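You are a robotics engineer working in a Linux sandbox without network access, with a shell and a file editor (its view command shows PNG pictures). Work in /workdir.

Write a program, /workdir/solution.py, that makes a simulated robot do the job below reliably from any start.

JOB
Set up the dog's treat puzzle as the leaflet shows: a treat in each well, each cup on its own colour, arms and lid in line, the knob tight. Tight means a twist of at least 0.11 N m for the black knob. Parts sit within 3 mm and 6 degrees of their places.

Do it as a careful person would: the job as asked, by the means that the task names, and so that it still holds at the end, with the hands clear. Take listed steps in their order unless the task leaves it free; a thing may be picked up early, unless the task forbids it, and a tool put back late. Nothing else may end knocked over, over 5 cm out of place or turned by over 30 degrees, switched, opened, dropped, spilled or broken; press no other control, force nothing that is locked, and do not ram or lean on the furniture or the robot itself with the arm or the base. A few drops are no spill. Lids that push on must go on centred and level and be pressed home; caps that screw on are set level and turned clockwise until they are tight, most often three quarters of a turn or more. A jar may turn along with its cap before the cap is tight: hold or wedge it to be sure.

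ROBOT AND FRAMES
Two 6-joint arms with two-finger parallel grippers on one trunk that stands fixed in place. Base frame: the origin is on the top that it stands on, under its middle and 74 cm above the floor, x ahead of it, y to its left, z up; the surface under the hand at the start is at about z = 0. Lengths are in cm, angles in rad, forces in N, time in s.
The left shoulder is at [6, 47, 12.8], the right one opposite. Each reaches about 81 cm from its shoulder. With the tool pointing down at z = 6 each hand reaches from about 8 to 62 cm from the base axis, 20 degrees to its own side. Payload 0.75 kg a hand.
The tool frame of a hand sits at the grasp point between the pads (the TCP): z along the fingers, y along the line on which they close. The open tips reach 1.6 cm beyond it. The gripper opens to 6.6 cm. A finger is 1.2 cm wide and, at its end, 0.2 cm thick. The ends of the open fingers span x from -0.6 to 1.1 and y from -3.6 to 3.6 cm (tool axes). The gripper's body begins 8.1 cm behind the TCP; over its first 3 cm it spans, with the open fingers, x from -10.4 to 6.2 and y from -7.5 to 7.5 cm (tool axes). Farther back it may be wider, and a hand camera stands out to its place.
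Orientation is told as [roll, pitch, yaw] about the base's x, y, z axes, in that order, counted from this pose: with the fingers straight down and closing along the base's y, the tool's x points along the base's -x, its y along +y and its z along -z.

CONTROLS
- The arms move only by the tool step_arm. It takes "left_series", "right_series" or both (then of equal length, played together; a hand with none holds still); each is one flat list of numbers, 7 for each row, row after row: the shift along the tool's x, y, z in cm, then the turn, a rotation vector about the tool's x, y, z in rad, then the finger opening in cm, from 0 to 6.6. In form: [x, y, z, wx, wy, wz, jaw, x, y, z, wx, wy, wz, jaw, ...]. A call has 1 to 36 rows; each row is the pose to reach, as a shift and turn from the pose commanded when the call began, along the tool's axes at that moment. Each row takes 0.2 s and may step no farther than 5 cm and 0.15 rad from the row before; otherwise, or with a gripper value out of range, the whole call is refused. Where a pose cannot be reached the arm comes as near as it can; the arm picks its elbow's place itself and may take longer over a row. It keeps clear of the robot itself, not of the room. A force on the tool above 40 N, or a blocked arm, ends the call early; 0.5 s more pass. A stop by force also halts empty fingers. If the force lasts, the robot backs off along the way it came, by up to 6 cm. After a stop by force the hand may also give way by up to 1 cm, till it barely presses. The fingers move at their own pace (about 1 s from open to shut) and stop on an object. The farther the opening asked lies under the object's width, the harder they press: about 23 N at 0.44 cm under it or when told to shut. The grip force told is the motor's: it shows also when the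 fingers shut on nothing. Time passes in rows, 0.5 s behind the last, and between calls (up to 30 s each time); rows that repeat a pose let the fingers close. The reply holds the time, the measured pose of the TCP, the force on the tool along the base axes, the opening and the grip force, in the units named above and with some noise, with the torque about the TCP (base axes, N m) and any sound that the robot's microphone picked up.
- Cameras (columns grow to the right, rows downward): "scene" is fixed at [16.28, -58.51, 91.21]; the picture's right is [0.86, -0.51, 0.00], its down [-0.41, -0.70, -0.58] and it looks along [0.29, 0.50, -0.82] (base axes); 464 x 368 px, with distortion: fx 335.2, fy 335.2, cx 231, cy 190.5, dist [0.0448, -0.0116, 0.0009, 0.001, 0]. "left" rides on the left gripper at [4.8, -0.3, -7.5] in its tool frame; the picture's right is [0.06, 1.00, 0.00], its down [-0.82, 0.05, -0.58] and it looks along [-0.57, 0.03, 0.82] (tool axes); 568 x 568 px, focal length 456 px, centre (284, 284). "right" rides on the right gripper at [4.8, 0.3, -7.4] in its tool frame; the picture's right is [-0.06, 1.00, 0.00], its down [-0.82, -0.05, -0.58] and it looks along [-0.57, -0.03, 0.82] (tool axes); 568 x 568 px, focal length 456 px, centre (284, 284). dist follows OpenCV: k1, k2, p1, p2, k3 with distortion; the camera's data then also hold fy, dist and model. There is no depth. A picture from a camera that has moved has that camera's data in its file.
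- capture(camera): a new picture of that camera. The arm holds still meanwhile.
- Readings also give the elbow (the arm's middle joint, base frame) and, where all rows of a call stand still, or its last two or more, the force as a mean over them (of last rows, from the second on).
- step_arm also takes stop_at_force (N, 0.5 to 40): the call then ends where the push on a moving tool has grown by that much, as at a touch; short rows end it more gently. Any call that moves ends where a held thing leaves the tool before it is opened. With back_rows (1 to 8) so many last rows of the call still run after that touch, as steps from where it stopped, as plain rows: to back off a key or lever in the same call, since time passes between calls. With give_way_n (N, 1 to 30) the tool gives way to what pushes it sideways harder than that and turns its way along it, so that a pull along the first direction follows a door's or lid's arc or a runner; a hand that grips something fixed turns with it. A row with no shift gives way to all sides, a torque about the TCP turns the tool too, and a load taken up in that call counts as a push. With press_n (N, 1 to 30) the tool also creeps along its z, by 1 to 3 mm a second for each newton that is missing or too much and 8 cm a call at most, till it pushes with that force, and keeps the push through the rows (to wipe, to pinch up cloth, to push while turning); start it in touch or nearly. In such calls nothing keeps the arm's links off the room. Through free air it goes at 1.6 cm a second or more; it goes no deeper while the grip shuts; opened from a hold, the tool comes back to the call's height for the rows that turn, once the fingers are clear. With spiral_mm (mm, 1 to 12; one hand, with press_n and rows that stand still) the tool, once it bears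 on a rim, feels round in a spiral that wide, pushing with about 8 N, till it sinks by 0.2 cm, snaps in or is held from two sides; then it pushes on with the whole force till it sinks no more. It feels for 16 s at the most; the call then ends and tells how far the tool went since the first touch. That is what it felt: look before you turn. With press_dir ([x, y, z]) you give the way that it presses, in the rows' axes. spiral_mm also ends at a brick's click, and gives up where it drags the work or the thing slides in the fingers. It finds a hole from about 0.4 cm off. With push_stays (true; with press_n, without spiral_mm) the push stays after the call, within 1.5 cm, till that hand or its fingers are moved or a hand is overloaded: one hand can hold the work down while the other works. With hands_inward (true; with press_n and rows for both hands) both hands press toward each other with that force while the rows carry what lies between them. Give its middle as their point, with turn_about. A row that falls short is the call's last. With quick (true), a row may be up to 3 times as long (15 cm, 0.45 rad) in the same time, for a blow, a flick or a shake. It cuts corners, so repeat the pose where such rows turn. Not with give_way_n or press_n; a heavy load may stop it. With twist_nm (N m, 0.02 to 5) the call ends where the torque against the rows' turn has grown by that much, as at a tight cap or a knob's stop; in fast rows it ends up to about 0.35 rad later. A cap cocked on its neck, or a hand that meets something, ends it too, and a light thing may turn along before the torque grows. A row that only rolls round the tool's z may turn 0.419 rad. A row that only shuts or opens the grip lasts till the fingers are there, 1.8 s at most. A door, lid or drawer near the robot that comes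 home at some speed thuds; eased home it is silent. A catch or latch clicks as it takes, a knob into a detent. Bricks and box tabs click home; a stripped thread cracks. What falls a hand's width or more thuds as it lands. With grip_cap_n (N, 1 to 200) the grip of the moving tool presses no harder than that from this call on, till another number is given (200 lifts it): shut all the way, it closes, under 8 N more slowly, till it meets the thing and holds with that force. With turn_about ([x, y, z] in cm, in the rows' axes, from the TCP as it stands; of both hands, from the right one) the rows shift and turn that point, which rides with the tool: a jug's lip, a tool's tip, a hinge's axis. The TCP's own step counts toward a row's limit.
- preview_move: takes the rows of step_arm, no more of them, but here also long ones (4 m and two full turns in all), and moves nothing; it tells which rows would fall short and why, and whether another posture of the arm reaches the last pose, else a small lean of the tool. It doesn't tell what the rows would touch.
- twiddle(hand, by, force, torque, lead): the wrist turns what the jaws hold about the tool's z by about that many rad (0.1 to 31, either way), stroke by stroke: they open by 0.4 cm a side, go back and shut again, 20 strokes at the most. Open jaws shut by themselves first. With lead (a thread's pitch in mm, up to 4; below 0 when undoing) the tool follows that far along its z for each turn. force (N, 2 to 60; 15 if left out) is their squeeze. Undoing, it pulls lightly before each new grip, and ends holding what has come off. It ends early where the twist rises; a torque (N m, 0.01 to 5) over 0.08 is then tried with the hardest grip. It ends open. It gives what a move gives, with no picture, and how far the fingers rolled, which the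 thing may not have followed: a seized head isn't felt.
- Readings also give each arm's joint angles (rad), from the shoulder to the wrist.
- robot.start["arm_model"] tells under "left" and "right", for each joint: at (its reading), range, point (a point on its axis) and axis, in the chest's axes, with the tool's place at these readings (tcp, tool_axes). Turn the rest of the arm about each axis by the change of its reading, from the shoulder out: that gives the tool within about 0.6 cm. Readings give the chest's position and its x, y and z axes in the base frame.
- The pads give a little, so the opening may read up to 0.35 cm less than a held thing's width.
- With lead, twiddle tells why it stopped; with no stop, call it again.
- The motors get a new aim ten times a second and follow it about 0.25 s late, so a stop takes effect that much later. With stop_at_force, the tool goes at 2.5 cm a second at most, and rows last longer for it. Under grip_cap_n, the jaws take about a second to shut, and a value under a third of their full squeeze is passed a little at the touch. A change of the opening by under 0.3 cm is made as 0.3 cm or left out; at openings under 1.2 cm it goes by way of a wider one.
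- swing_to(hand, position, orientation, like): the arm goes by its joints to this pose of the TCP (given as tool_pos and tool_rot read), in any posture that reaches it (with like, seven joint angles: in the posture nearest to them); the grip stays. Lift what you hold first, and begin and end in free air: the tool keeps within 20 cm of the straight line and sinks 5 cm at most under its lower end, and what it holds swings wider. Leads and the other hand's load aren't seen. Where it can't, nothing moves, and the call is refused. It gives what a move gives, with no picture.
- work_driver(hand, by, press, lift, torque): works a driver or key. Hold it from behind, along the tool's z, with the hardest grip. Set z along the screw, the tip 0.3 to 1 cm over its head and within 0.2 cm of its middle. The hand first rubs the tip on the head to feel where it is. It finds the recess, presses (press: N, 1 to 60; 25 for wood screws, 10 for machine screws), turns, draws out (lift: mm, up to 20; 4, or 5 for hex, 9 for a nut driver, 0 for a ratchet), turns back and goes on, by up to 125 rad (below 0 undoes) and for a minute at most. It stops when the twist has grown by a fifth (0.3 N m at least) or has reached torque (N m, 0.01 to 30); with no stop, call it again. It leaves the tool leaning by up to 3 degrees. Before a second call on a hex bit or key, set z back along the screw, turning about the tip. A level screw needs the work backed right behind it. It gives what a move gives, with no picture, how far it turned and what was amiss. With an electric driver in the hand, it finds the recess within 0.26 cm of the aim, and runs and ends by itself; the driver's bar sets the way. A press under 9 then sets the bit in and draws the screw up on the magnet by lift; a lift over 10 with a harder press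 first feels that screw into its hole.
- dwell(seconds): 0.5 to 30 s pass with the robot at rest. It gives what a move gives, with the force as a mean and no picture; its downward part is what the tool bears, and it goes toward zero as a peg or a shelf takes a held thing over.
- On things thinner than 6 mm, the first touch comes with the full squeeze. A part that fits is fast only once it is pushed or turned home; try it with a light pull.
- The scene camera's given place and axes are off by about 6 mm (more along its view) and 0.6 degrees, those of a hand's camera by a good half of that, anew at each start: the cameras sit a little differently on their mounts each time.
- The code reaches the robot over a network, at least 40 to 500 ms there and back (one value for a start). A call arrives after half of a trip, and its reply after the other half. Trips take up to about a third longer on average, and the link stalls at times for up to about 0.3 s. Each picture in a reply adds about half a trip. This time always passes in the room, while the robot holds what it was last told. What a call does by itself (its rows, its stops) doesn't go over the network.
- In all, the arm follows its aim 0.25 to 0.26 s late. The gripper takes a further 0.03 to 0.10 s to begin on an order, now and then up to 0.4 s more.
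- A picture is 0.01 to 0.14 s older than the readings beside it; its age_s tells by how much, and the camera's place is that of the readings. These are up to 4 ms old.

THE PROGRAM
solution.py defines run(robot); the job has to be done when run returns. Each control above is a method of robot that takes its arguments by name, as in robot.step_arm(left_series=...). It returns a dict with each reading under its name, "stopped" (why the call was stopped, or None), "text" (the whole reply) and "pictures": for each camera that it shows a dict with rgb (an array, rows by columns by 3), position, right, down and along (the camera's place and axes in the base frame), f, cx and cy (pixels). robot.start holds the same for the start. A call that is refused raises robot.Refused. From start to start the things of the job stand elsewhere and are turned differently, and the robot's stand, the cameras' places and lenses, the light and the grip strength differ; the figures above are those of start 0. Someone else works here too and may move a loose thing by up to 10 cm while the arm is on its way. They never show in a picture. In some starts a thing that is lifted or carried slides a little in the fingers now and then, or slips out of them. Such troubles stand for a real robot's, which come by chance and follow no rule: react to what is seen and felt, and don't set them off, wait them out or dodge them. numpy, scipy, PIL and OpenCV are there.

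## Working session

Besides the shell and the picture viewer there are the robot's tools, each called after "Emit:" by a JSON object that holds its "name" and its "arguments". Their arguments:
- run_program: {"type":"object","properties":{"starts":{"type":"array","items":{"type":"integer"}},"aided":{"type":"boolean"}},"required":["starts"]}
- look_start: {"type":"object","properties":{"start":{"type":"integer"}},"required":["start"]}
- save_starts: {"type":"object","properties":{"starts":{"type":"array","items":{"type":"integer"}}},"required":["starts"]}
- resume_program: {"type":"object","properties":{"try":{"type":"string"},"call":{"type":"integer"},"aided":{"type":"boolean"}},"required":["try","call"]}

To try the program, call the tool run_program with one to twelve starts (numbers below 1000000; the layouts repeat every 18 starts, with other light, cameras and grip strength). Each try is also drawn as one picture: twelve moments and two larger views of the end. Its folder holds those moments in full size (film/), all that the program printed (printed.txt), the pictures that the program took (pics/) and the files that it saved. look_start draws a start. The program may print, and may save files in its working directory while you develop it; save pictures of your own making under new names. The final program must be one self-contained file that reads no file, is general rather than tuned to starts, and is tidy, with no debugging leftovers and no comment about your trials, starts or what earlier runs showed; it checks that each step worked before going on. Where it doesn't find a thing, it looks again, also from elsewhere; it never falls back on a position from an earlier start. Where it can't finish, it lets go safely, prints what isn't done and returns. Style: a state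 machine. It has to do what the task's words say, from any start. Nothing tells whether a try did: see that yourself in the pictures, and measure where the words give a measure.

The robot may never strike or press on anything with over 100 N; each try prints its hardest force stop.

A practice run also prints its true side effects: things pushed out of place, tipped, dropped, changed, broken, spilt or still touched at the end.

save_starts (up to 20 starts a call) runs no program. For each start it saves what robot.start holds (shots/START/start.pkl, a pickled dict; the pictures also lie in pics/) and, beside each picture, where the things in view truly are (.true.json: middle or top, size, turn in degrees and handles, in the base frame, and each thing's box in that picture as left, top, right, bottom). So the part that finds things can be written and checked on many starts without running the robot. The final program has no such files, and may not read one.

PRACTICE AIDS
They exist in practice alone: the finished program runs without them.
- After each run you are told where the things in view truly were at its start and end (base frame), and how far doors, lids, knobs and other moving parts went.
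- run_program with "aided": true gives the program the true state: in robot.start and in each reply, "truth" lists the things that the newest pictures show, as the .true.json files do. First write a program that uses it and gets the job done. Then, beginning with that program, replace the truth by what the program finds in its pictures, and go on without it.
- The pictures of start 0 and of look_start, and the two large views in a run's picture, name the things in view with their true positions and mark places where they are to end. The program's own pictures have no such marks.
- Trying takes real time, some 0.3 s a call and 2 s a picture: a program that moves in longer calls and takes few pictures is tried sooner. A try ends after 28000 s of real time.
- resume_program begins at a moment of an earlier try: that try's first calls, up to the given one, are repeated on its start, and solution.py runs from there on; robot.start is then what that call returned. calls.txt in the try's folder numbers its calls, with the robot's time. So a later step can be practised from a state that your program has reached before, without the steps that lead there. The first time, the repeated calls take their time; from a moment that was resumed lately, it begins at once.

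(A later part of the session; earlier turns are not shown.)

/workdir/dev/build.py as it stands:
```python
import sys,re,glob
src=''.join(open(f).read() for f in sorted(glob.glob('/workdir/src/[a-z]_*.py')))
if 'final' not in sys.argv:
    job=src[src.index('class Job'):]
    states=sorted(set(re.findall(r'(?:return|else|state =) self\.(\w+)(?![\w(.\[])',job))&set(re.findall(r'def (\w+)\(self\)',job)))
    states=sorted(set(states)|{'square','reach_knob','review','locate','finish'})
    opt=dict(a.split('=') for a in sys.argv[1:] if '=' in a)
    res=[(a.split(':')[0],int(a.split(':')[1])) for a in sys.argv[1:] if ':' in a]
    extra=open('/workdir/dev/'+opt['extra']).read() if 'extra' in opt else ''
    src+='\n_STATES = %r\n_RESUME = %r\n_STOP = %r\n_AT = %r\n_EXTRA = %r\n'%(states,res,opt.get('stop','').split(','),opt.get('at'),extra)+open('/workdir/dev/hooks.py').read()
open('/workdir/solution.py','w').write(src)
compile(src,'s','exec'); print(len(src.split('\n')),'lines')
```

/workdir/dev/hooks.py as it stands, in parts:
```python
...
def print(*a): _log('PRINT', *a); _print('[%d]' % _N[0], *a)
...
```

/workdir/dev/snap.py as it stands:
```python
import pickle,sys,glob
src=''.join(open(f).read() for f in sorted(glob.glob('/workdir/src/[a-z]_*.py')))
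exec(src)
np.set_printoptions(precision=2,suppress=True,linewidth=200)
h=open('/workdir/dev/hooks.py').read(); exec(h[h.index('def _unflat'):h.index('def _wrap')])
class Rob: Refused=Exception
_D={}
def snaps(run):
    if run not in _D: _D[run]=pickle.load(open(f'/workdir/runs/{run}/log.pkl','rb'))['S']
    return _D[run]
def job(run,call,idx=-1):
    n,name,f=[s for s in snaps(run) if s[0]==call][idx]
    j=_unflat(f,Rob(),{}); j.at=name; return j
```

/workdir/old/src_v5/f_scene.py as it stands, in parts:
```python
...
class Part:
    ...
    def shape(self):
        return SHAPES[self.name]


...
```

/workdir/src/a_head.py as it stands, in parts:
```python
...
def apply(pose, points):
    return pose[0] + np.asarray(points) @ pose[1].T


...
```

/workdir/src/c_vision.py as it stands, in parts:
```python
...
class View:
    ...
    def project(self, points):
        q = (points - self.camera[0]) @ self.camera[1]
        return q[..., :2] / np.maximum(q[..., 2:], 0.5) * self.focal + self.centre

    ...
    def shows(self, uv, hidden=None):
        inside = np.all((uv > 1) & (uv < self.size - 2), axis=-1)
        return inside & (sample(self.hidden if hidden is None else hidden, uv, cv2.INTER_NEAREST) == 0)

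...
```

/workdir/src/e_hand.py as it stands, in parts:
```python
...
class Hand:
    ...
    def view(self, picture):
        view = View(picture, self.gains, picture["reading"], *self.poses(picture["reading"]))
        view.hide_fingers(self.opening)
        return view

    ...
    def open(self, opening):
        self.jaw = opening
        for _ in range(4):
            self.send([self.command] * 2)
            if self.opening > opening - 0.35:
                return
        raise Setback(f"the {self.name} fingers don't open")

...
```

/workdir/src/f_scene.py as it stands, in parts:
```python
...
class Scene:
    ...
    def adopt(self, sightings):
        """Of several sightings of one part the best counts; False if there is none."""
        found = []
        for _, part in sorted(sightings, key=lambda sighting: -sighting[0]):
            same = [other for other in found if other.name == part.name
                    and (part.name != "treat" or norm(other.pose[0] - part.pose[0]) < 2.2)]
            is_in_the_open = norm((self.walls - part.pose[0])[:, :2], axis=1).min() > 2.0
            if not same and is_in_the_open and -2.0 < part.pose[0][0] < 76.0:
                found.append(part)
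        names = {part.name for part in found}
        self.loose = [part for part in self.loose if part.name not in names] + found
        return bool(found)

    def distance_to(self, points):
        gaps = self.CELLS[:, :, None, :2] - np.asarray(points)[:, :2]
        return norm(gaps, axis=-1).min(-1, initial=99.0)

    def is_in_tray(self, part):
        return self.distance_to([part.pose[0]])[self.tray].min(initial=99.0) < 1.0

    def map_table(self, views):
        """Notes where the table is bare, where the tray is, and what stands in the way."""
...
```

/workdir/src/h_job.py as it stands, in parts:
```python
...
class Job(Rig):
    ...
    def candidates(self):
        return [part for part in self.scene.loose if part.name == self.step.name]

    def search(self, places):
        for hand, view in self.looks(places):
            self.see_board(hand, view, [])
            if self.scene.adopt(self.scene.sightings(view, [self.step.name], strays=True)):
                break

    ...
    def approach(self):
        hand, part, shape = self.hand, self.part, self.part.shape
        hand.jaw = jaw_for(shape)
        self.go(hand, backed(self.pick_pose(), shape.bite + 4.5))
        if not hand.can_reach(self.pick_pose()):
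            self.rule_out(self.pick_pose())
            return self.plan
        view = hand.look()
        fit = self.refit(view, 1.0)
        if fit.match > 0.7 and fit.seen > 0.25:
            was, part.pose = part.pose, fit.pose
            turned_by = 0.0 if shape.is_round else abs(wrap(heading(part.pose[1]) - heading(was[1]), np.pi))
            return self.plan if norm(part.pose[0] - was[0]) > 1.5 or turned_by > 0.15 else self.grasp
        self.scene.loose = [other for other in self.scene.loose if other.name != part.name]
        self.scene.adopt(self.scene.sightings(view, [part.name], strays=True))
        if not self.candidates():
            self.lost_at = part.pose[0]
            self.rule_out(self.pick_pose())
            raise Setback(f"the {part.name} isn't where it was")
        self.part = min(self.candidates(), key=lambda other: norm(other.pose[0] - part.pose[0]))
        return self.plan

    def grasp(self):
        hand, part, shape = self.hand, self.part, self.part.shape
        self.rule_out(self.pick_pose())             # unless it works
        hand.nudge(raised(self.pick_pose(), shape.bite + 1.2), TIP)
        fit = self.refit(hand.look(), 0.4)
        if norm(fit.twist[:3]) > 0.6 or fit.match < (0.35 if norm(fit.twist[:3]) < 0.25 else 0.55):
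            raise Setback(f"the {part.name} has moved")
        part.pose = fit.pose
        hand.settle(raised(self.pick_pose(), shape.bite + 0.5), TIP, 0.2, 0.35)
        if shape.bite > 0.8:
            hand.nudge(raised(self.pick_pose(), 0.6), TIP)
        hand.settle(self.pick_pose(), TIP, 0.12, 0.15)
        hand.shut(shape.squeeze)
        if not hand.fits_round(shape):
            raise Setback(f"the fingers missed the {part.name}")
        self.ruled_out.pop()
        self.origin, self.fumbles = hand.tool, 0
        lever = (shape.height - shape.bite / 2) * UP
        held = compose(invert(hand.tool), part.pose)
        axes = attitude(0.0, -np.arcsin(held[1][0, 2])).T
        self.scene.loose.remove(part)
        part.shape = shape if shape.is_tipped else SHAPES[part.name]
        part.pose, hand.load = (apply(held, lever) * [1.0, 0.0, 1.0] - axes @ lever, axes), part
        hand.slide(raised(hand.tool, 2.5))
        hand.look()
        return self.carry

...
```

```bash
cd /workdir && grep 'stock\|camera' runs/051_start204/log.txt | cut -c1-900; cat dev/mapv.py; python3 dev/vw.py 051_start204 | head -12 | cut -c1-160
```

```text
  12   camera left True [0.97 1.   1.03] [-0.15  0.18 -0.01] [-0.14 -0.28 -0.36]
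  23   camera right True [0.98 1.   1.02] [-0.25 -0.06  0.26] [-0.06 -0.34  0.02]
  47   stock [('green cup', [13.9, -23.3, -0.0]), ('spacer', [27.5, 43.0, 0.0]), ('red cup', [31.3, -45.2, -0.0]), ('teal arm', [31.8, 28.8, 0.2]), ('yellow cup', [26.3, -19.9, -0.0]), ('treat', [41.8, -36.6, 0.4]), ('treat', [42.6, -31.0, 0.4]), ('knob', [43.9, 54.3, 0.0]), ('treat', [43.0, -25.9, 0.4]), ('treat', [47.7, -37.4, 0.4]), ('treat', [48.3, -31.8, 0.4]), ('treat', [43.8, -20.8, 0.4]), ('orange arm', [48.5, 33.3, 0.3]), ('treat', [48.3, -26.5, 0.4]), ('treat', [49.3, -20.9, 0.4]), ('lid', [62.5, 42.6, 0.3]), ('blue cup', [17.0, -36.6, -0.0])] 2627
"""mapv.py RUN [k]: survey pictures with table/pale masks, and the map that take_stock makes of them"""
exec(open('/workdir/dev/snap.py').read())
import sys; sys.path.insert(0,'/workdir/dev')
import vw
def stocked(r,k=0):
    S=snaps(r); i=[i for i,s in enumerate(S) if s[1]=='take_stock'][k]; j=_unflat(S[i][2],Rob(),{}); R=vw.load(r)
    j.scene.bare,j.scene.tray=np.zeros((2,*j.scene.CELLS.shape[:2]),bool)
    for h,p in j.pictures: p['rgb']=cv2.imread(R[p['call']]['file'])[...,::-1].copy()
    for h in j.hands: h.gains=table_gains([p for g,p in j.pictures if g is h])
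    j.take_stock(); return j
def mapim(j,k=4):
    sc=j.scene; im=np.full((*sc.bare.shape,3),90,np.uint8); im[sc.bare]=200; im[sc.tray]=(0,140,255)
    for p in sc.walls:
        a,b=int(round(p[0]-8)),int(round(p[1]+75))
        if 0<=a<im.shape[0] and 0<=b<im.shape[1]: im[a,b]=(0,0,min(255,120+4*int(p[2])))
    im=cv2.resize(im[::-1,::-1],None,fx=k,fy=k,interpolation=cv2.INTER_NEAREST)
    uv=lambda p:np.int32(np.c_[(75.5-p[:,1])*k,(85.5-p[:,0])*k])
    for shape,pose in [(BOARD,sc.board)]+sc.lying(): cv2.polylines(im,[cv2.convexHull(uv(apply(pose,shape.hull)))],True,(255,0,0),1)
    return im
if __name__=='__main__':
    j=stocked(sys.argv[1],int(sys.argv[2]) if len(sys.argv)>2 else 0); A=[];B=[]
    for h,p in j.pictures:
        v=h.view(p); raw=cv2.resize(p['rgb'][...,::-1],(300,300),interpolation=cv2.INTER_AREA); m=np.zeros((568,568,3),np.uint8)
        m[v.masks['table']>0]=(200,120,60); m[v.masks['wood']>0]=(0,200,200); m[v.masks['pale']>0]=(255,255,255)
        A.append(raw);B.append(cv2.resize(m,(300,300),interpolation=cv2.INTER_AREA))
    top=np.vstack([np.hstack(x) for x in (A[:5],B[:5],A[5:],B[5:])]); mp=mapim(j)
    cv2.imwrite('/workdir/dev/v.png',np.vstack([top,np.pad(mp,((0,0),(0,1500-mp.shape[1]),(0,0)))]))
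    print([(p.name,p.pose[0].round(1).tolist()) for p in j.scene.loose]); print([h.gains for h in j.hands])
4 left [26.48 56.61 29.97] [('spacer', np.float64(1.0)), ('orange arm', np.float64(0.04)), ('knob', np.float64(1.0))]
6 left [28.68 46.85 30.05] [('knob', np.float64(1.0)), ('knob', np.float64(0.32)), ('treat', np.float64(0.31))]
8 left [26.37 36.95 30.01] [('lid', np.float64(1.0)), ('treat', np.float64(0.33)), ('treat', np.float64(0.35))]
10 left [19.71 29.14 30.18] [('treat', np.float64(1.0)), ('treat', np.float64(0.59)), ('yellow cup', np.float64(1.0))]
12 left [10.31 25.03 30.15] [('yellow cup', np.float64(1.0)), ('blue cup', np.float64(0.25)), ('green cup', np.float64(1.0))]
15 right [ 26.58 -56.81  30.26] [('knob', np.float64(0.79)), ('red cup', np.float64(1.0)), ('yellow cup', np.float64(0.13))]
17 right [ 28.99 -46.84  30.11] [('treat', np.float64(1.0)), ('treat', np.float64(1.0)), ('red cup', np.float64(1.0))]
19 right [ 26.5  -36.83  29.95] [('red cup', np.float64(1.0)), ('yellow cup', np.float64(1.0)), ('green cup', np.float64(1.0))]
21 right [ 19.41 -29.32  29.97] [('yellow cup', np.float64(1.0)), ('blue cup', np.float64(1.0)), ('green cup', np.float64(0.93))]
23 right [ 10.84 -24.47  29.67] [('knob', np.float64(0.58)), ('treat', np.float64(0.3)), ('green cup', np.float64(1.0))]
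25 right [32.62 -5.31 21.88] [('board', np.float64(1.0))]
27 right [38.53 -1.92 14.44] [('board', np.float64(1.0))]
```

```bash
cd /workdir && python3 - <<'E'
from PIL import Image, ImageDraw
import glob
def num(p): return int(p.split('/')[-1].split('_')[0])
g=sorted(glob.glob('runs/047_start204/pics/*.png'),key=num)
g=[p for p in g if 'right' in p and (130<num(p)<280 or 540<num(p)<715)]
print(len(g)); g=g[:54]
W=Image.new('RGB',(9*190,6*190))
for i,p in enumerate(g):
    im=Image.open(p).convert('RGB').resize((190,190)); ImageDraw.Draw(im).text((2,2),p.split('/')[-1][:-4],fill=(255,0,0))
    W.paste(im,(i%9*190,i//9*190))
W.save('dev/v1.png')
E
```

```text
51
```

View /workdir/dev/v1.png

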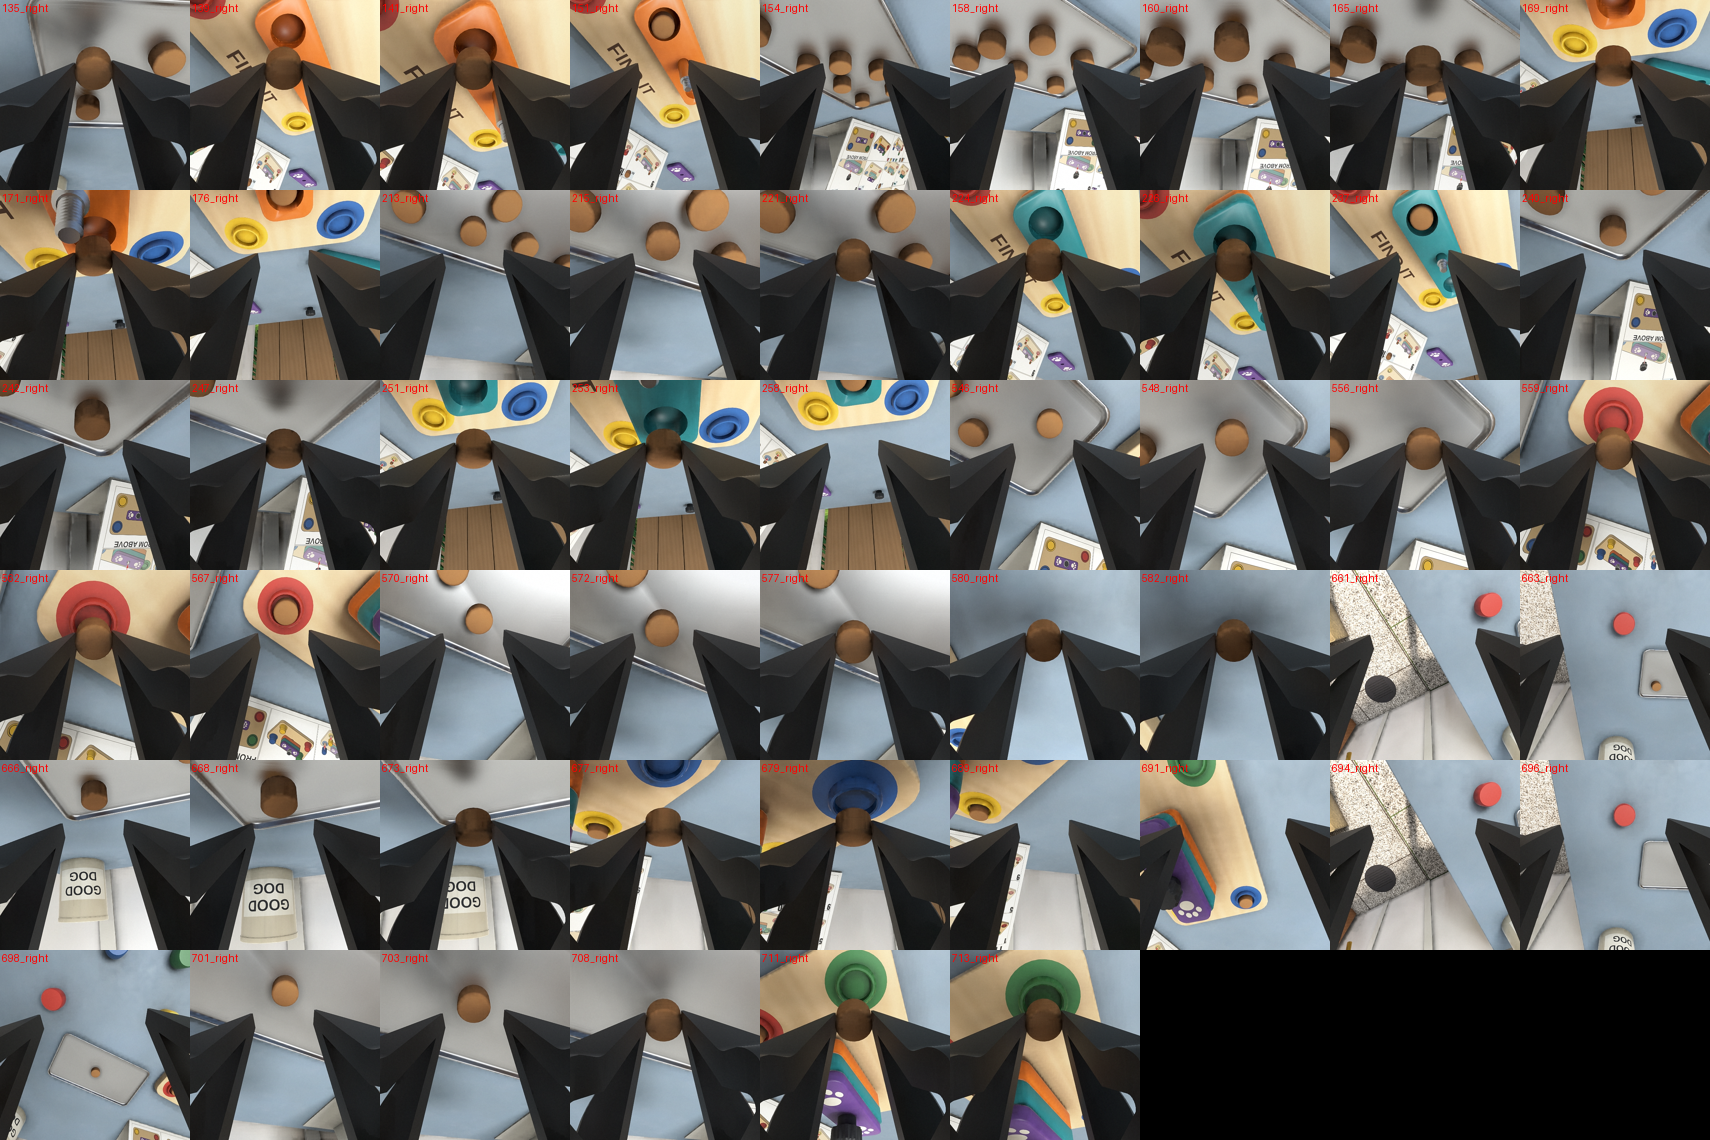

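```bash
cd /workdir && python3 - <<'E'
def sub(p,a,b):
    s=open(p).read(); assert s.count(a)==1,(p,a); open(p,'w').write(s.replace(a,b))
sub('src/f_scene.py','''        return bool(found)

''','''        return bool(found)

    def revise(self, view, name):
        """Takes the parts of a kind from a picture, but keeps those out of its sight; False if it shows none."""
        unseen = [(0.0, part) for part in self.loose
                  if part.name == name and not view.shows(view.project(apply(part.pose, part.shape.top))).all()]
        sightings = self.sightings(view, [name], strays=True)
        return self.adopt(sightings) and self.adopt(sightings + unseen)

''')
sub('src/h_job.py','''            if self.scene.adopt(self.scene.sightings(view, [self.step.name], strays=True)):
''','''            if self.scene.revise(view, self.step.name):
''')
sub('src/h_job.py','''        self.scene.loose = [other for other in self.scene.loose if other.name != part.name]
        self.scene.adopt(self.scene.sightings(view, [part.name], strays=True))
        if not self.candidates():
''','''        self.scene.loose.remove(part)
        if not self.scene.revise(view, part.name):
''')
E
grep -n "PRINT\|adopt" runs/046_start187/log.txt runs/046_start191/log.txt runs/046_start193/log.txt | cut -c1-330; grep -n "APPROACH\|LOCATE\|RECOVER" runs/046_start187/log.txt | sed -n 5,12p;  grep -n -B6 -A12 "PRINT the" runs/046_start191/log.txt | cut -c1-200 | head -40
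```

```text
runs/046_start187/log.txt:142: 128 PRINT the treat has moved
runs/046_start187/log.txt:149: 133   adopt [('treat', [51.2, -24.3, 0.3], 'yaw 54 lean 0'), ('treat', [50.7, -30.2, 0.3], 'yaw 44 lean 0'), ('treat', [50.9, -41.2, 0.3], 'yaw 172 lean 0'), ('treat', [46.3, -42.9, 0.2], 'yaw 134 lean 0')]
runs/046_start187/log.txt:594: 441   adopt [('treat', [51.0, -35.4, 0.2], 'yaw 26 lean 0')]
runs/046_start187/log.txt:641: 471   adopt [('treat', [45.7, -24.8, 0.2], 'yaw 25 lean 0'), ('treat', [45.3, -30.0, 0.2], 'yaw 23 lean 0')]
runs/046_start187/log.txt:960: 665 PRINT The puzzle is set up.
runs/046_start191/log.txt:616: 443 PRINT the right hand was stopped: stopped in row 6 (right hand): the held thing left the tool; the commanded pose is now the measured one
runs/046_start191/log.txt:622: 451   adopt [('treat', [16.1, 3.3, 0.2], 'yaw 107 lean 0')]
runs/046_start191/log.txt:678: 502   adopt [('treat', [43.0, -21.7, 0.2], 'yaw 109 lean 0')]
runs/046_start191/log.txt:969: 684 PRINT The puzzle is set up.
runs/046_start193/log.txt:768: 569 PRINT the treat isn't where it was
runs/046_start193/log.txt:773: 573   adopt [('treat', [46.0, -24.3, 0.2], 'yaw 27 lean 0')]
runs/046_start193/log.txt:1061: 749 PRINT The puzzle is set up.
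101: 101 LOCATE treat in the orange arm 
103: 101 APPROACH  right yaw 0.16 tilt 0.12 along 0.0 cost 0.02 spot None
135: 123 LOCATE treat in the orange arm 
137: 123 APPROACH  right yaw 6.31 tilt 0.00 along 0.0 cost 0.23 spot None
143: 128 RECOVER  
145: 130 LOCATE treat in the orange arm 
147: 130 APPROACH  right yaw 0.82 tilt 0.00 along 0.0 cost 0.22 spot None
151: 133 APPROACH  right yaw 0.62 tilt 0.00 along 0.0 cost 0.11 spot None
610- 436   jaw (5.0,) 2.21 calls 1 tips 1.36
611- 438   load seen 0.57 match 0.94 d [0.01 0.01 0.03] [ 0. -0.  0.] at [0.3  0.01 2.46] open 2.2
612- 438 CARRY  
613- 442   load seen 0.57 match 1.00 d [-0.01  0.    0.02] [ 0. -0. -0.] at [0.29 0.01 2.49] open 2.2
614- 442 LOWER  right yaw 1.37 tilt 0.00 along 0.0 cost 0.00 spot [16.  3.  0.]
615- 443    TEXT step_arm stopped in row 6 (right hand): the held thing left the tool; the commanded pose is now the measured one
616: 443 PRINT the right hand was stopped: stopped in row 6 (right hand): the held thing left the tool; the commanded pose is now the measured one
617- 443 RECOVER  
618- 445   jaw (1.5,) 1.5 calls 1 tips 3.97
619- 446 NEXT_STEP  
620- 446 LOCATE treat in the blue well 
621- 451   board left OK seen 0.33 match 1.00 tw [ 0.01 -0.03 -0.23] [-0.3 -0.3  0.1] slack 0.037 [35.66  5.18] 59.2
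622- 451   adopt [('treat', [16.1, 3.3, 0.2], 'yaw 107 lean 0')]
623- 451 PLAN  
624- 451 APPROACH  left yaw -1.34 tilt 0.12 along 0.0 cost 0.00 spot None
625- 454   refit treat seen 1.00 match 1.00 tw [-0.06 -0.03 -0.03] [-0. -0. -0.]
626- 454 GRASP  
627- 455     nudge z 3.00 miss [ 0.1   0.01 -0.05] ang 0.6 
628- 456   refit treat seen 1.00 match 1.00 tw [-0.03  0.02 -0.  ] [-0. -0. -0.]
```

```bash
cd /workdir && python3 dev/build.py 046_start187:130 046_start191:446 at=locate
```

```text
2355 lines
```

Emit:
{"name": "resume_program", "arguments": {"try": "046_start187", "call": 130}}

```text
start 187: the program ran to its end; ended at 945 s after 482 calls; force stops 0; side effects: none; picture: runs/052_start187/film.png
truly, at the start (base frame, cm): puzzle board middle [35.2, -0.3, 5.2], turned -169.0 degrees; red puzzle cup middle [52.1, -53.0, 1.9], turned -4.0 degrees; yellow puzzle cup middle [36.4, -31.5, 1.9], turned -167.0 degrees; blue puzzle cup middle [26.3, -26.6, 1.9], turned 22.0 degrees; green puzzle cup middle [36.2, -49.7, 1.9], turned -74.0 degrees; white spacer middle [28.7, 44.1, 0.5], turned 177.0 degrees; orange puzzle arm middle [44.4, 26.4, 1.2], turned -92.0 degrees; teal puzzle arm middle [27.7, 30.6, 1.2], turned 3.0 degrees; purple puzzle lid middle [60.7, 32.1, 0.6], turned 88.0 degrees; round dog treat middle [45.5, -24.6, 1.2], turned -90.0 degrees; round dog treat middle [45.2, -29.8, 1.2], turned -90.0 degrees; round dog treat middle [45.2, -34.9, 1.2], turned -90.0 degrees; round dog treat middle [45.0, -40.6, 1.2], turned -90.0 degrees; round dog treat middle [51.0, -24.1, 1.2], turned -90.0 degrees; round dog treat middle [50.5, -29.9, 1.2], turned -90.0 degrees; round dog treat middle [51.0, -35.2, 1.2], turned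 -90.0 degrees
truly, at the end (base frame, cm): puzzle board middle [35.1, -0.4, 5.2], turned -169.0 degrees; red puzzle cup middle [45.3, 7.9, 4.2], turned 89.0 degrees; yellow puzzle cup middle [22.6, 3.6, 4.2], turned -92.0 degrees; blue puzzle cup middle [25.0, -8.5, 4.2], turned 41.0 degrees; green puzzle cup middle [47.7, -4.3, 4.2], turned 21.0 degrees; white spacer middle [35.1, -0.4, 2.8], turned 127.0 degrees; orange puzzle arm middle [35.1, -0.4, 4.4], turned 11.0 degrees; teal puzzle arm middle [35.1, -0.4, 6.7], turned 11.0 degrees; purple puzzle lid middle [35.1, -0.4, 8.4], turned -169.0 degrees; black knob middle [35.1, -0.4, 10.5], turned 121.0 degrees; steel treat tray middle [48.0, -32.5, 0.5], turned -90.0 degrees
resumed 046_start187 130 locate d 0.27
[612] The puzzle is set up.
calls 612 robot time 944.8 real 1444
```

Emit:
{"name": "resume_program", "arguments": {"try": "046_start191", "call": 446}}

```text
start 191: the program ran to its end; ended at 1190 s after 292 calls; force stops 0; side effects: none; picture: runs/053_start191/film.png
truly, at the start (base frame, cm): puzzle board middle [35.6, 5.5, 5.2], turned 60.0 degrees; red puzzle cup middle [27.6, -40.5, 1.9], turned -61.0 degrees; yellow puzzle cup middle [49.1, -47.6, 1.9], turned -154.0 degrees; blue puzzle cup middle [22.1, -28.8, 1.9], turned -106.0 degrees; green puzzle cup middle [28.9, -17.5, 1.9], turned -8.0 degrees; white spacer middle [61.9, 35.9, 0.5], turned 151.0 degrees; orange puzzle arm middle [43.6, 36.2, 1.2], turned -72.0 degrees; teal puzzle arm middle [30.8, 33.4, 1.2], turned -122.0 degrees; purple puzzle lid middle [51.7, 49.4, 0.6], turned 169.0 degrees; round dog treat middle [38.0, -22.2, 1.2], turned -83.0 degrees; round dog treat middle [38.3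, -27.4, 1.2], turned -83.0 degrees; round dog treat middle [39.0, -32.5, 1.2], turned -83.0 degrees; round dog treat middle [39.4, -38.1, 1.2], turned -83.0 degrees; round dog treat middle [43.4, -21.1, 1.2], turned -83.0 degrees; round dog treat middle [43.6, -26.8, 1.2], turned -83.0 degrees; round dog treat middle [44.7, -32.0, 1.2], turned -83.0 degrees
truly, at the end (base frame, cm): puzzle board middle [35.7, 5.5, 5.2], turned 60.0 degrees; red puzzle cup middle [35.3, -7.5, 4.2], turned -9.0 degrees; yellow puzzle cup middle [46.8, 12.4, 4.2], turned -3.0 degrees; blue puzzle cup middle [36.1, 18.5, 4.2], turned -47.0 degrees; green puzzle cup middle [24.5, -1.3, 4.2], turned -7.0 degrees; orange puzzle arm middle [35.6, 5.5, 4.4], turned -120.0 degrees; teal puzzle arm middle [35.6, 5.6, 6.7], turned 59.0 degrees; purple puzzle lid middle [35.7, 5.6, 8.4], turned 63.0 degrees; black knob middle [35.7, 5.5, 10.5], turned -130.0 degrees; steel treat tray middle [41.4, -29.7, 0.5], turned -83.0 degrees
resumed 046_start191 446 locate d 1.63
[501] the treat isn't where it was
[738] The puzzle is set up.
calls 738 robot time 1189.8 real 621
```

```bash
cd /workdir; grep -n "adopt\|PRINT" runs/052_start187/log.txt runs/053_start191/log.txt | cut -c1-420; grep -n -B14 -A14 "PRINT the treat" runs/053_start191/log.txt | cut -c1-220
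```

```text
runs/052_start187/log.txt:5: 133   adopt [('treat', [51.2, -24.3, 0.3], 'yaw 53 lean 0'), ('treat', [50.7, -30.1, 0.3], 'yaw 44 lean 0'), ('treat', [50.9, -41.2, 0.3], 'yaw 170 lean 0'), ('treat', [46.3, -42.9, 0.3], 'yaw 134 lean 0')]
runs/052_start187/log.txt:6: 133   adopt [('treat', [51.2, -24.3, 0.3], 'yaw 53 lean 0'), ('treat', [50.7, -30.1, 0.3], 'yaw 44 lean 0'), ('treat', [50.9, -41.2, 0.3], 'yaw 170 lean 0'), ('treat', [46.3, -42.9, 0.3], 'yaw 134 lean 0'), ('treat', [45.3, -30.1, 0.4], 'yaw 26 lean 0'), ('treat', [45.6, -24.9, 0.4], 'yaw 27 lean 0'), ('treat', [51.0, -35.5, 0.4], 'yaw 6 lean 0'), ('treat', [46.3, 32.5, 0.4], 'yaw 155 lea
runs/052_start187/log.txt:761: 612 PRINT The puzzle is set up.
runs/053_start191/log.txt:74: 501 PRINT the treat isn't where it was
runs/053_start191/log.txt:104: 560   adopt [('treat', [23.0, -52.2, 0.2], 'yaw 151 lean 0')]
runs/053_start191/log.txt:105: 560   adopt [('treat', [23.0, -52.2, 0.2], 'yaw 151 lean 0')]
runs/053_start191/log.txt:392: 738 PRINT The puzzle is set up.
60- 495   settle n=0 [-0.04  0.09  0.03] bias [-0. -4. -4.  0.  1. -1.]
61- 495 RELEASE  
62- 496   jaw (3.1,) 3.09 calls 1 tips 3.31
63- 497 CHECK  
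64- 498   board left OK seen 0.29 match 1.00 tw [-0.    0.   -0.03] [-0.  -0.1  0. ] slack 0.015 [35.62  5.18] 59.1
65- 498   inspect lid seen 0.12 match 0.90 off [ 0.06  0.01 -0.04] yaw 2.7 +-0.3
66- 498   inspect teal arm seen 0.05 match 0.42 off [ 0.03  0.01 -0.02] yaw 5.4 +-0.9
67- 498   inspect orange arm seen 0.06 match 0.50 off [-0.02  0.    0.  ] yaw -4.0 +-1.2
68- 498   inspect treat seen 1.00 match 1.00 off [-0.03 -0.01  0.07] yaw -0.0 +-5.6
69- 498 NEXT_STEP  
70- 498 LOCATE treat in the green well 
71- 498 PLAN  
72- 498 APPROACH  left yaw -0.16 tilt 0.00 along 0.0 cost 0.00 spot None
73- 501   refit treat seen 1.00 match 0.00 tw [0. 0. 0.] [0. 0. 0.]
74: 501 PRINT the treat isn't where it was
75- 501 RECOVER  
76- 503 NEXT_STEP  
77- 503 LOCATE treat in the green well 
78- 505   board left OK seen 0.00 match 0.00 tw [0. 0. 0.] [0. 0. 0.] slack 1000.000 [35.62  5.18] 59.1
79- 507   board left OK seen 0.00 match 0.00 tw [0. 0. 0.] [0. 0. 0.] slack 1000.000 [35.62  5.18] 59.1
80- 510   board left OK seen 0.37 match 1.00 tw [-0.18 -0.   -0.1 ] [ 0.1 -0.1  0.3] slack 0.069 [35.61  5.22] 59.3
81- 512   board left OK seen 0.00 match 0.00 tw [0. 0. 0.] [0. 0. 0.] slack 1000.000 [35.61  5.22] 59.3
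82- 514   board left OK seen 0.00 match 0.00 tw [0. 0. 0.] [0. 0. 0.] slack 1000.000 [35.61  5.22] 59.3
83- 516   board left OK seen 0.00 match 0.00 tw [0. 0. 0.] [0. 0. 0.] slack 1000.000 [35.61  5.22] 59.3
84- 518   board left OK seen 0.37 match 1.00 tw [-0.02 -0.05 -0.21] [-0.  -0.2 -0. ] slack 0.064 [35.62  5.22] 59.2
85- 520   board left OK seen 0.76 match 1.00 tw [0.14 0.04 0.02] [-0.1  0.1 -0.1] slack 0.027 [35.66  5.23] 59.2
86- 522   board left OK seen 0.35 match 1.00 tw [-0.07 -0.19 -0.14] [-0.1 -0.3  0.2] slack 0.093 [35.7  5.2] 59.2
87- 524   board left OK seen 0.00 match 0.00 tw [0. 0. 0.] [0. 0. 0.] slack 1000.000 [35.7  5.2] 59.2
88- 526   board left OK seen 0.02 match 1.00 tw [-0.02  0.01 -0.  ] [ 0.   0.  -0.1] slack 1000.000 [35.7  5.2] 59.2
```

```bash
cd /workdir && sed -n 1,20p runs/053_start191/log.txt | cut -c1-200; sed -n 100,125p runs/053_start191/log.txt | cut -c1-200; for d in runs/04[056]_start*; do [ -f $d/log.txt ] && python3 - $d <<'E'
import sys,re,numpy as np
for l in open(sys.argv[1]+'/log.txt'):
    if '  stock' in l:
        S=eval(l[l.index('['):l.rindex(']')+1]); T=np.array([p for n,p in S if n=='treat'])
        m=np.median(T,0); far=[t.tolist() for t in T if np.linalg.norm(t-m)>13]
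        near=lambda t:min([(round(float(np.linalg.norm(np.array(p[:2])-t[:2])),1),n) for n,p in S if n!='treat'])
        print(sys.argv[1][5:],len(T)-len(far),[(t,near(np.array(t))) for t in far])
E
done
```

```text
 446 LOCATE treat in the blue well 
 451   board left OK seen 0.33 match 1.00 tw [-0.02 -0.04 -0.18] [-0.2 -0.4  0.2] slack 0.037 [35.66  5.19] 59.2
 451 PLAN  
 451 APPROACH  right yaw 0.61 tilt 0.00 along 0.0 cost 0.00 spot [16.  3.  0.]
 454    TEXT step_arm heard: thud
 456   refit treat seen 1.00 match 1.00 tw [-0.08 -0.14  0.03] [ 0. -0. -0.]
 456 GRASP  
 457     nudge z 3.22 miss [-0.05  0.14 -0.04] ang 0.4 
 458   refit treat seen 1.00 match 1.00 tw [-0.   -0.04  0.07] [ 0. -0. -0.]
 459     nudge z 2.60 miss [ 0.06 -0.03  0.14] ang 0.6 
 459   settle n=1 [ 0.06 -0.03  0.14] bias [ 5.  5. -2.  7. -7. -8.]
 460     nudge z 1.40 miss [0.04 0.15 0.12] ang 0.4 
 461     nudge z 1.40 miss [-0.07 -0.02  0.19] ang 0.5 
 462     nudge z 1.40 miss [ 0.06 -0.   -0.01] ang 0.5 
 462   settle n=3 [ 0.06 -0.   -0.01] bias [ 5.  6. -5.  8. -5. -7.]
 463   jaw (5.0,) 2.18 calls 1 tips 1.59
 465   load seen 0.58 match 0.97 d [-0.03 -0.   -0.02] [ 0.  0. -0.] at [ 0.3  -0.    2.67] open 2.18
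 465 CARRY  
 469   load seen 0.58 match 1.00 d [0. 0. 0.] [ 0. -0. -0.] at [0.3  0.   2.67] open 2.18
 469 LOWER  right yaw 1.37 tilt 0.00 along 0.0 cost 0.00 spot [16.  3.  0.]
 552   board left OK seen 0.70 match 1.00 tw [ 0.03 -0.01  0.  ] [0.1 0.  0. ] slack 0.008 [35.65  5.24] 59.2
 554   board left OK seen 0.70 match 1.00 tw [0.01 0.04 0.02] [ 0.  0. -0.] slack 0.009 [35.65  5.26] 59.2
 556   board left OK seen 0.38 match 1.00 tw [-0.02 -0.11  0.03] [0.2 0.  0.1] slack 0.014 [35.62  5.23] 59.2
 560   board right OK seen 0.00 match 0.00 tw [0. 0. 0.] [0. 0. 0.] slack 1000.000 [35.62  5.23] 59.2
 560   adopt [('treat', [23.0, -52.2, 0.2], 'yaw 151 lean 0')]
 560   adopt [('treat', [23.0, -52.2, 0.2], 'yaw 151 lean 0')]
 560 PLAN  
 560 APPROACH  right yaw -0.30 tilt 0.00 along 0.0 cost 0.00 spot None
 563   refit treat seen 1.00 match 1.00 tw [-0.13 -0.04 -0.01] [-0. -0. -0.]
 563 GRASP  
 564     nudge z 2.99 miss [-0.02 -0.05 -0.04] ang 0.4 
 565   refit treat seen 1.00 match 1.00 tw [-0.   -0.   -0.01] [-0. -0. -0.]
 566     nudge z 2.28 miss [-0.   -0.07 -0.09] ang 0.4 
 566   settle n=1 [-0.   -0.07 -0.09] bias [  5.  11.  -8.  -3. -10.  -9.]
 567     nudge z 1.08 miss [ 0.06 -0.01  0.01] ang 0.6 
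 567   settle n=1 [ 0.06 -0.01  0.01] bias [  5.  11.  -7.  -3. -11.  -9.]
 568   jaw (5.0,) 2.23 calls 1 tips 1.02
 570   load seen 0.55 match 1.00 d [0.08 0.02 0.03] [-0. -0. -0.] at [0.24 0.02 2.48] open 2.21
 570 CARRY  
 574   load seen 0.55 match 1.00 d [ 0.01 -0.    0.03] [-0. -0. -0.] at [0.24 0.02 2.5 ] open 2.21
 574   board right OK seen 0.16 match 1.00 tw [-0.04  0.01 -0.02] [-0.1  0.  -0.1] slack 0.026 [35.6   5.21] 59.1
 574   inspect lid seen 0.00 match 0.00 off [0. 0. 0.] yaw 2.7 +-57.3
 574   inspect teal arm seen 0.03 match 1.00 off [-0.04  0.   -0.03] yaw -0.9 +-0.6
 574   inspect orange arm seen 0.06 match 1.00 off [-0.06 -0.01 -0.03] yaw -0.5 +-0.2
 574 LOWER  right yaw 1.71 tilt 0.00 along 0.0 cost 0.24 spot None
 575     nudge z 4.30 miss [-0.11  0.03 -0.14] ang 0.4 
040_start150 8 [([48.5, 26.9, 0.4], (6.4, 'orange arm'))]
040_start151 8 [([64.9, -2.1, 0.4], (34.3, 'lid'))]
040_start152 8 [([39.2, 38.7, 0.4], (6.2, 'orange arm'))]
040_start153 8 [([62.1, -1.4, 0.4], (21.1, 'spacer')), ([26.6, 19.6, 0.4], (6.5, 'orange arm'))]
040_start154 8 [([36.4, 21.3, 0.4], (6.6, 'orange arm')), ([64.3, -2.1, 0.4], (21.3, 'green cup'))]
040_start155 8 [([40.9, 41.5, 0.4], (6.4, 'orange arm'))]
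040_start156 8 []
040_start157 8 [([61.5, -2.4, 0.4], (28.5, 'knob'))]
040_start158 8 [([29.0, 29.1, 0.4], (6.8, 'orange arm')), ([61.5, -98.2, 0.4], (57.7, 'red cup'))]
040_start159 8 []
040_start160 8 []
040_start161 8 [([37.0, 9.3, 0.4], (6.4, 'orange arm'))]
045_start174 8 [([41.9, 28.8, 0.4], (6.4, 'orange arm'))]
045_start175 8 [([61.4, -2.4, 0.4], (28.3, 'knob'))]
045_start176 8 []
045_start177 8 []
045_start178 8 [([62.1, -105.2, 0.4], (57.0, 'blue cup'))]
045_start179 8 []
045_start180 8 [([21.2, 24.5, 0.4], (4.5, 'orange arm')), ([21.0, 14.4, 0.4], (5.6, 'orange arm'))]
045_start181 8 [([41.1, 16.3, 0.4], (7.0, 'orange arm'))]
045_start182 8 [([60.9, -1.7, 0.4], (34.5, 'orange arm'))]
045_start183 8 [([37.3, 13.0, 0.4], (6.6, 'orange arm')), ([64.7, -9.5, 0.4], (30.2, 'knob'))]
045_start184 8 []
045_start185 8 []
046_start180 8 [([21.0, 14.6, 0.4], (5.6, 'orange arm')), ([20.7, 24.8, 0.4], (4.6, 'orange arm'))]
046_start186 8 [([48.4, 27.0, 0.4], (6.3, 'orange arm'))]
046_start187 8 [([46.3, 32.5, 0.4], (6.4, 'orange arm'))]
046_start188 8 [([39.3, 38.7, 0.4], (6.2, 'orange arm'))]
046_start189 8 []
046_start190 8 [([36.3, 21.2, 0.4], (6.8, 'orange arm'))]
046_start191 8 [([40.9, 41.3, 0.4], (6.2, 'orange arm'))]
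046_start192 8 [([41.8, 28.8, 0.4], (6.3, 'orange arm')), ([71.6, 17.4, 0.4], (24.4, 'lid'))]
046_start193 8 []
046_start194 8 []
046_start195 8 []
046_start196 8 []
```

```bash
cd /workdir && python3 - <<'E'
def sub(p,a,b):
    s=open(p).read(); assert s.count(a)==1,(p,a); open(p,'w').write(s.replace(a,b))
sub('src/f_scene.py','''        """Takes the parts of a kind from a picture, but keeps those out of its sight; False if it shows none."""
        unseen = [(0.0, part) for part in self.loose
                  if part.name == name and not view.shows(view.project(apply(part.pose, part.shape.top))).all()]
''','''        """Takes the parts of a kind from a picture, plus those in the tray that it can't show; False if it has none."""
        unseen = [(0.0, part) for part in self.loose if part.name == name and self.is_in_tray(part)
                  and not view.shows(view.project(apply(part.pose, part.shape.top))).all()]
''')
E
awk 'length>120 {print FILENAME": "FNR": "length}' src/*.py; diff -r old/src_v12 src; cp -r src old/src_v13; python3 dev/build.py
```

```text
diff -r old/src_v12/f_scene.py src/f_scene.py
138a139,145
>     def revise(self, view, name):
>         """Takes the parts of a kind from a picture, plus those in the tray that it can't show; False if it has none."""
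>         unseen = [(0.0, part) for part in self.loose if part.name == name and self.is_in_tray(part)
>                   and not view.shows(view.project(apply(part.pose, part.shape.top))).all()]
>         sightings = self.sightings(view, [name], strays=True)
>         return self.adopt(sightings) and self.adopt(sightings + unseen)
> 
diff -r old/src_v12/h_job.py src/h_job.py
129c129
<             if self.scene.adopt(self.scene.sightings(view, [self.step.name], strays=True)):
---
>             if self.scene.revise(view, self.step.name):
248,250c248,249
<         self.scene.loose = [other for other in self.scene.loose if other.name != part.name]
<         self.scene.adopt(self.scene.sightings(view, [part.name], strays=True))
<         if not self.candidates():
---
>         self.scene.loose.remove(part)
>         if not self.scene.revise(view, part.name):
522c521,522
<         Layers that stand right across a lower one are first turned towards that.
---
>         Layers that stand right across a lower one are first turned towards that. The fingers shut
>         closest at their tips, so for a small turn these stay at the lowest layer that needs it.
527a528,529
>         while np.ptp(turns) < 2 * self.ASKEW and abs(turns[1]) < self.ASKEW / 2:
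>             layers, turns = layers[1:], np.delete(turns, 1)
2355 lines
```

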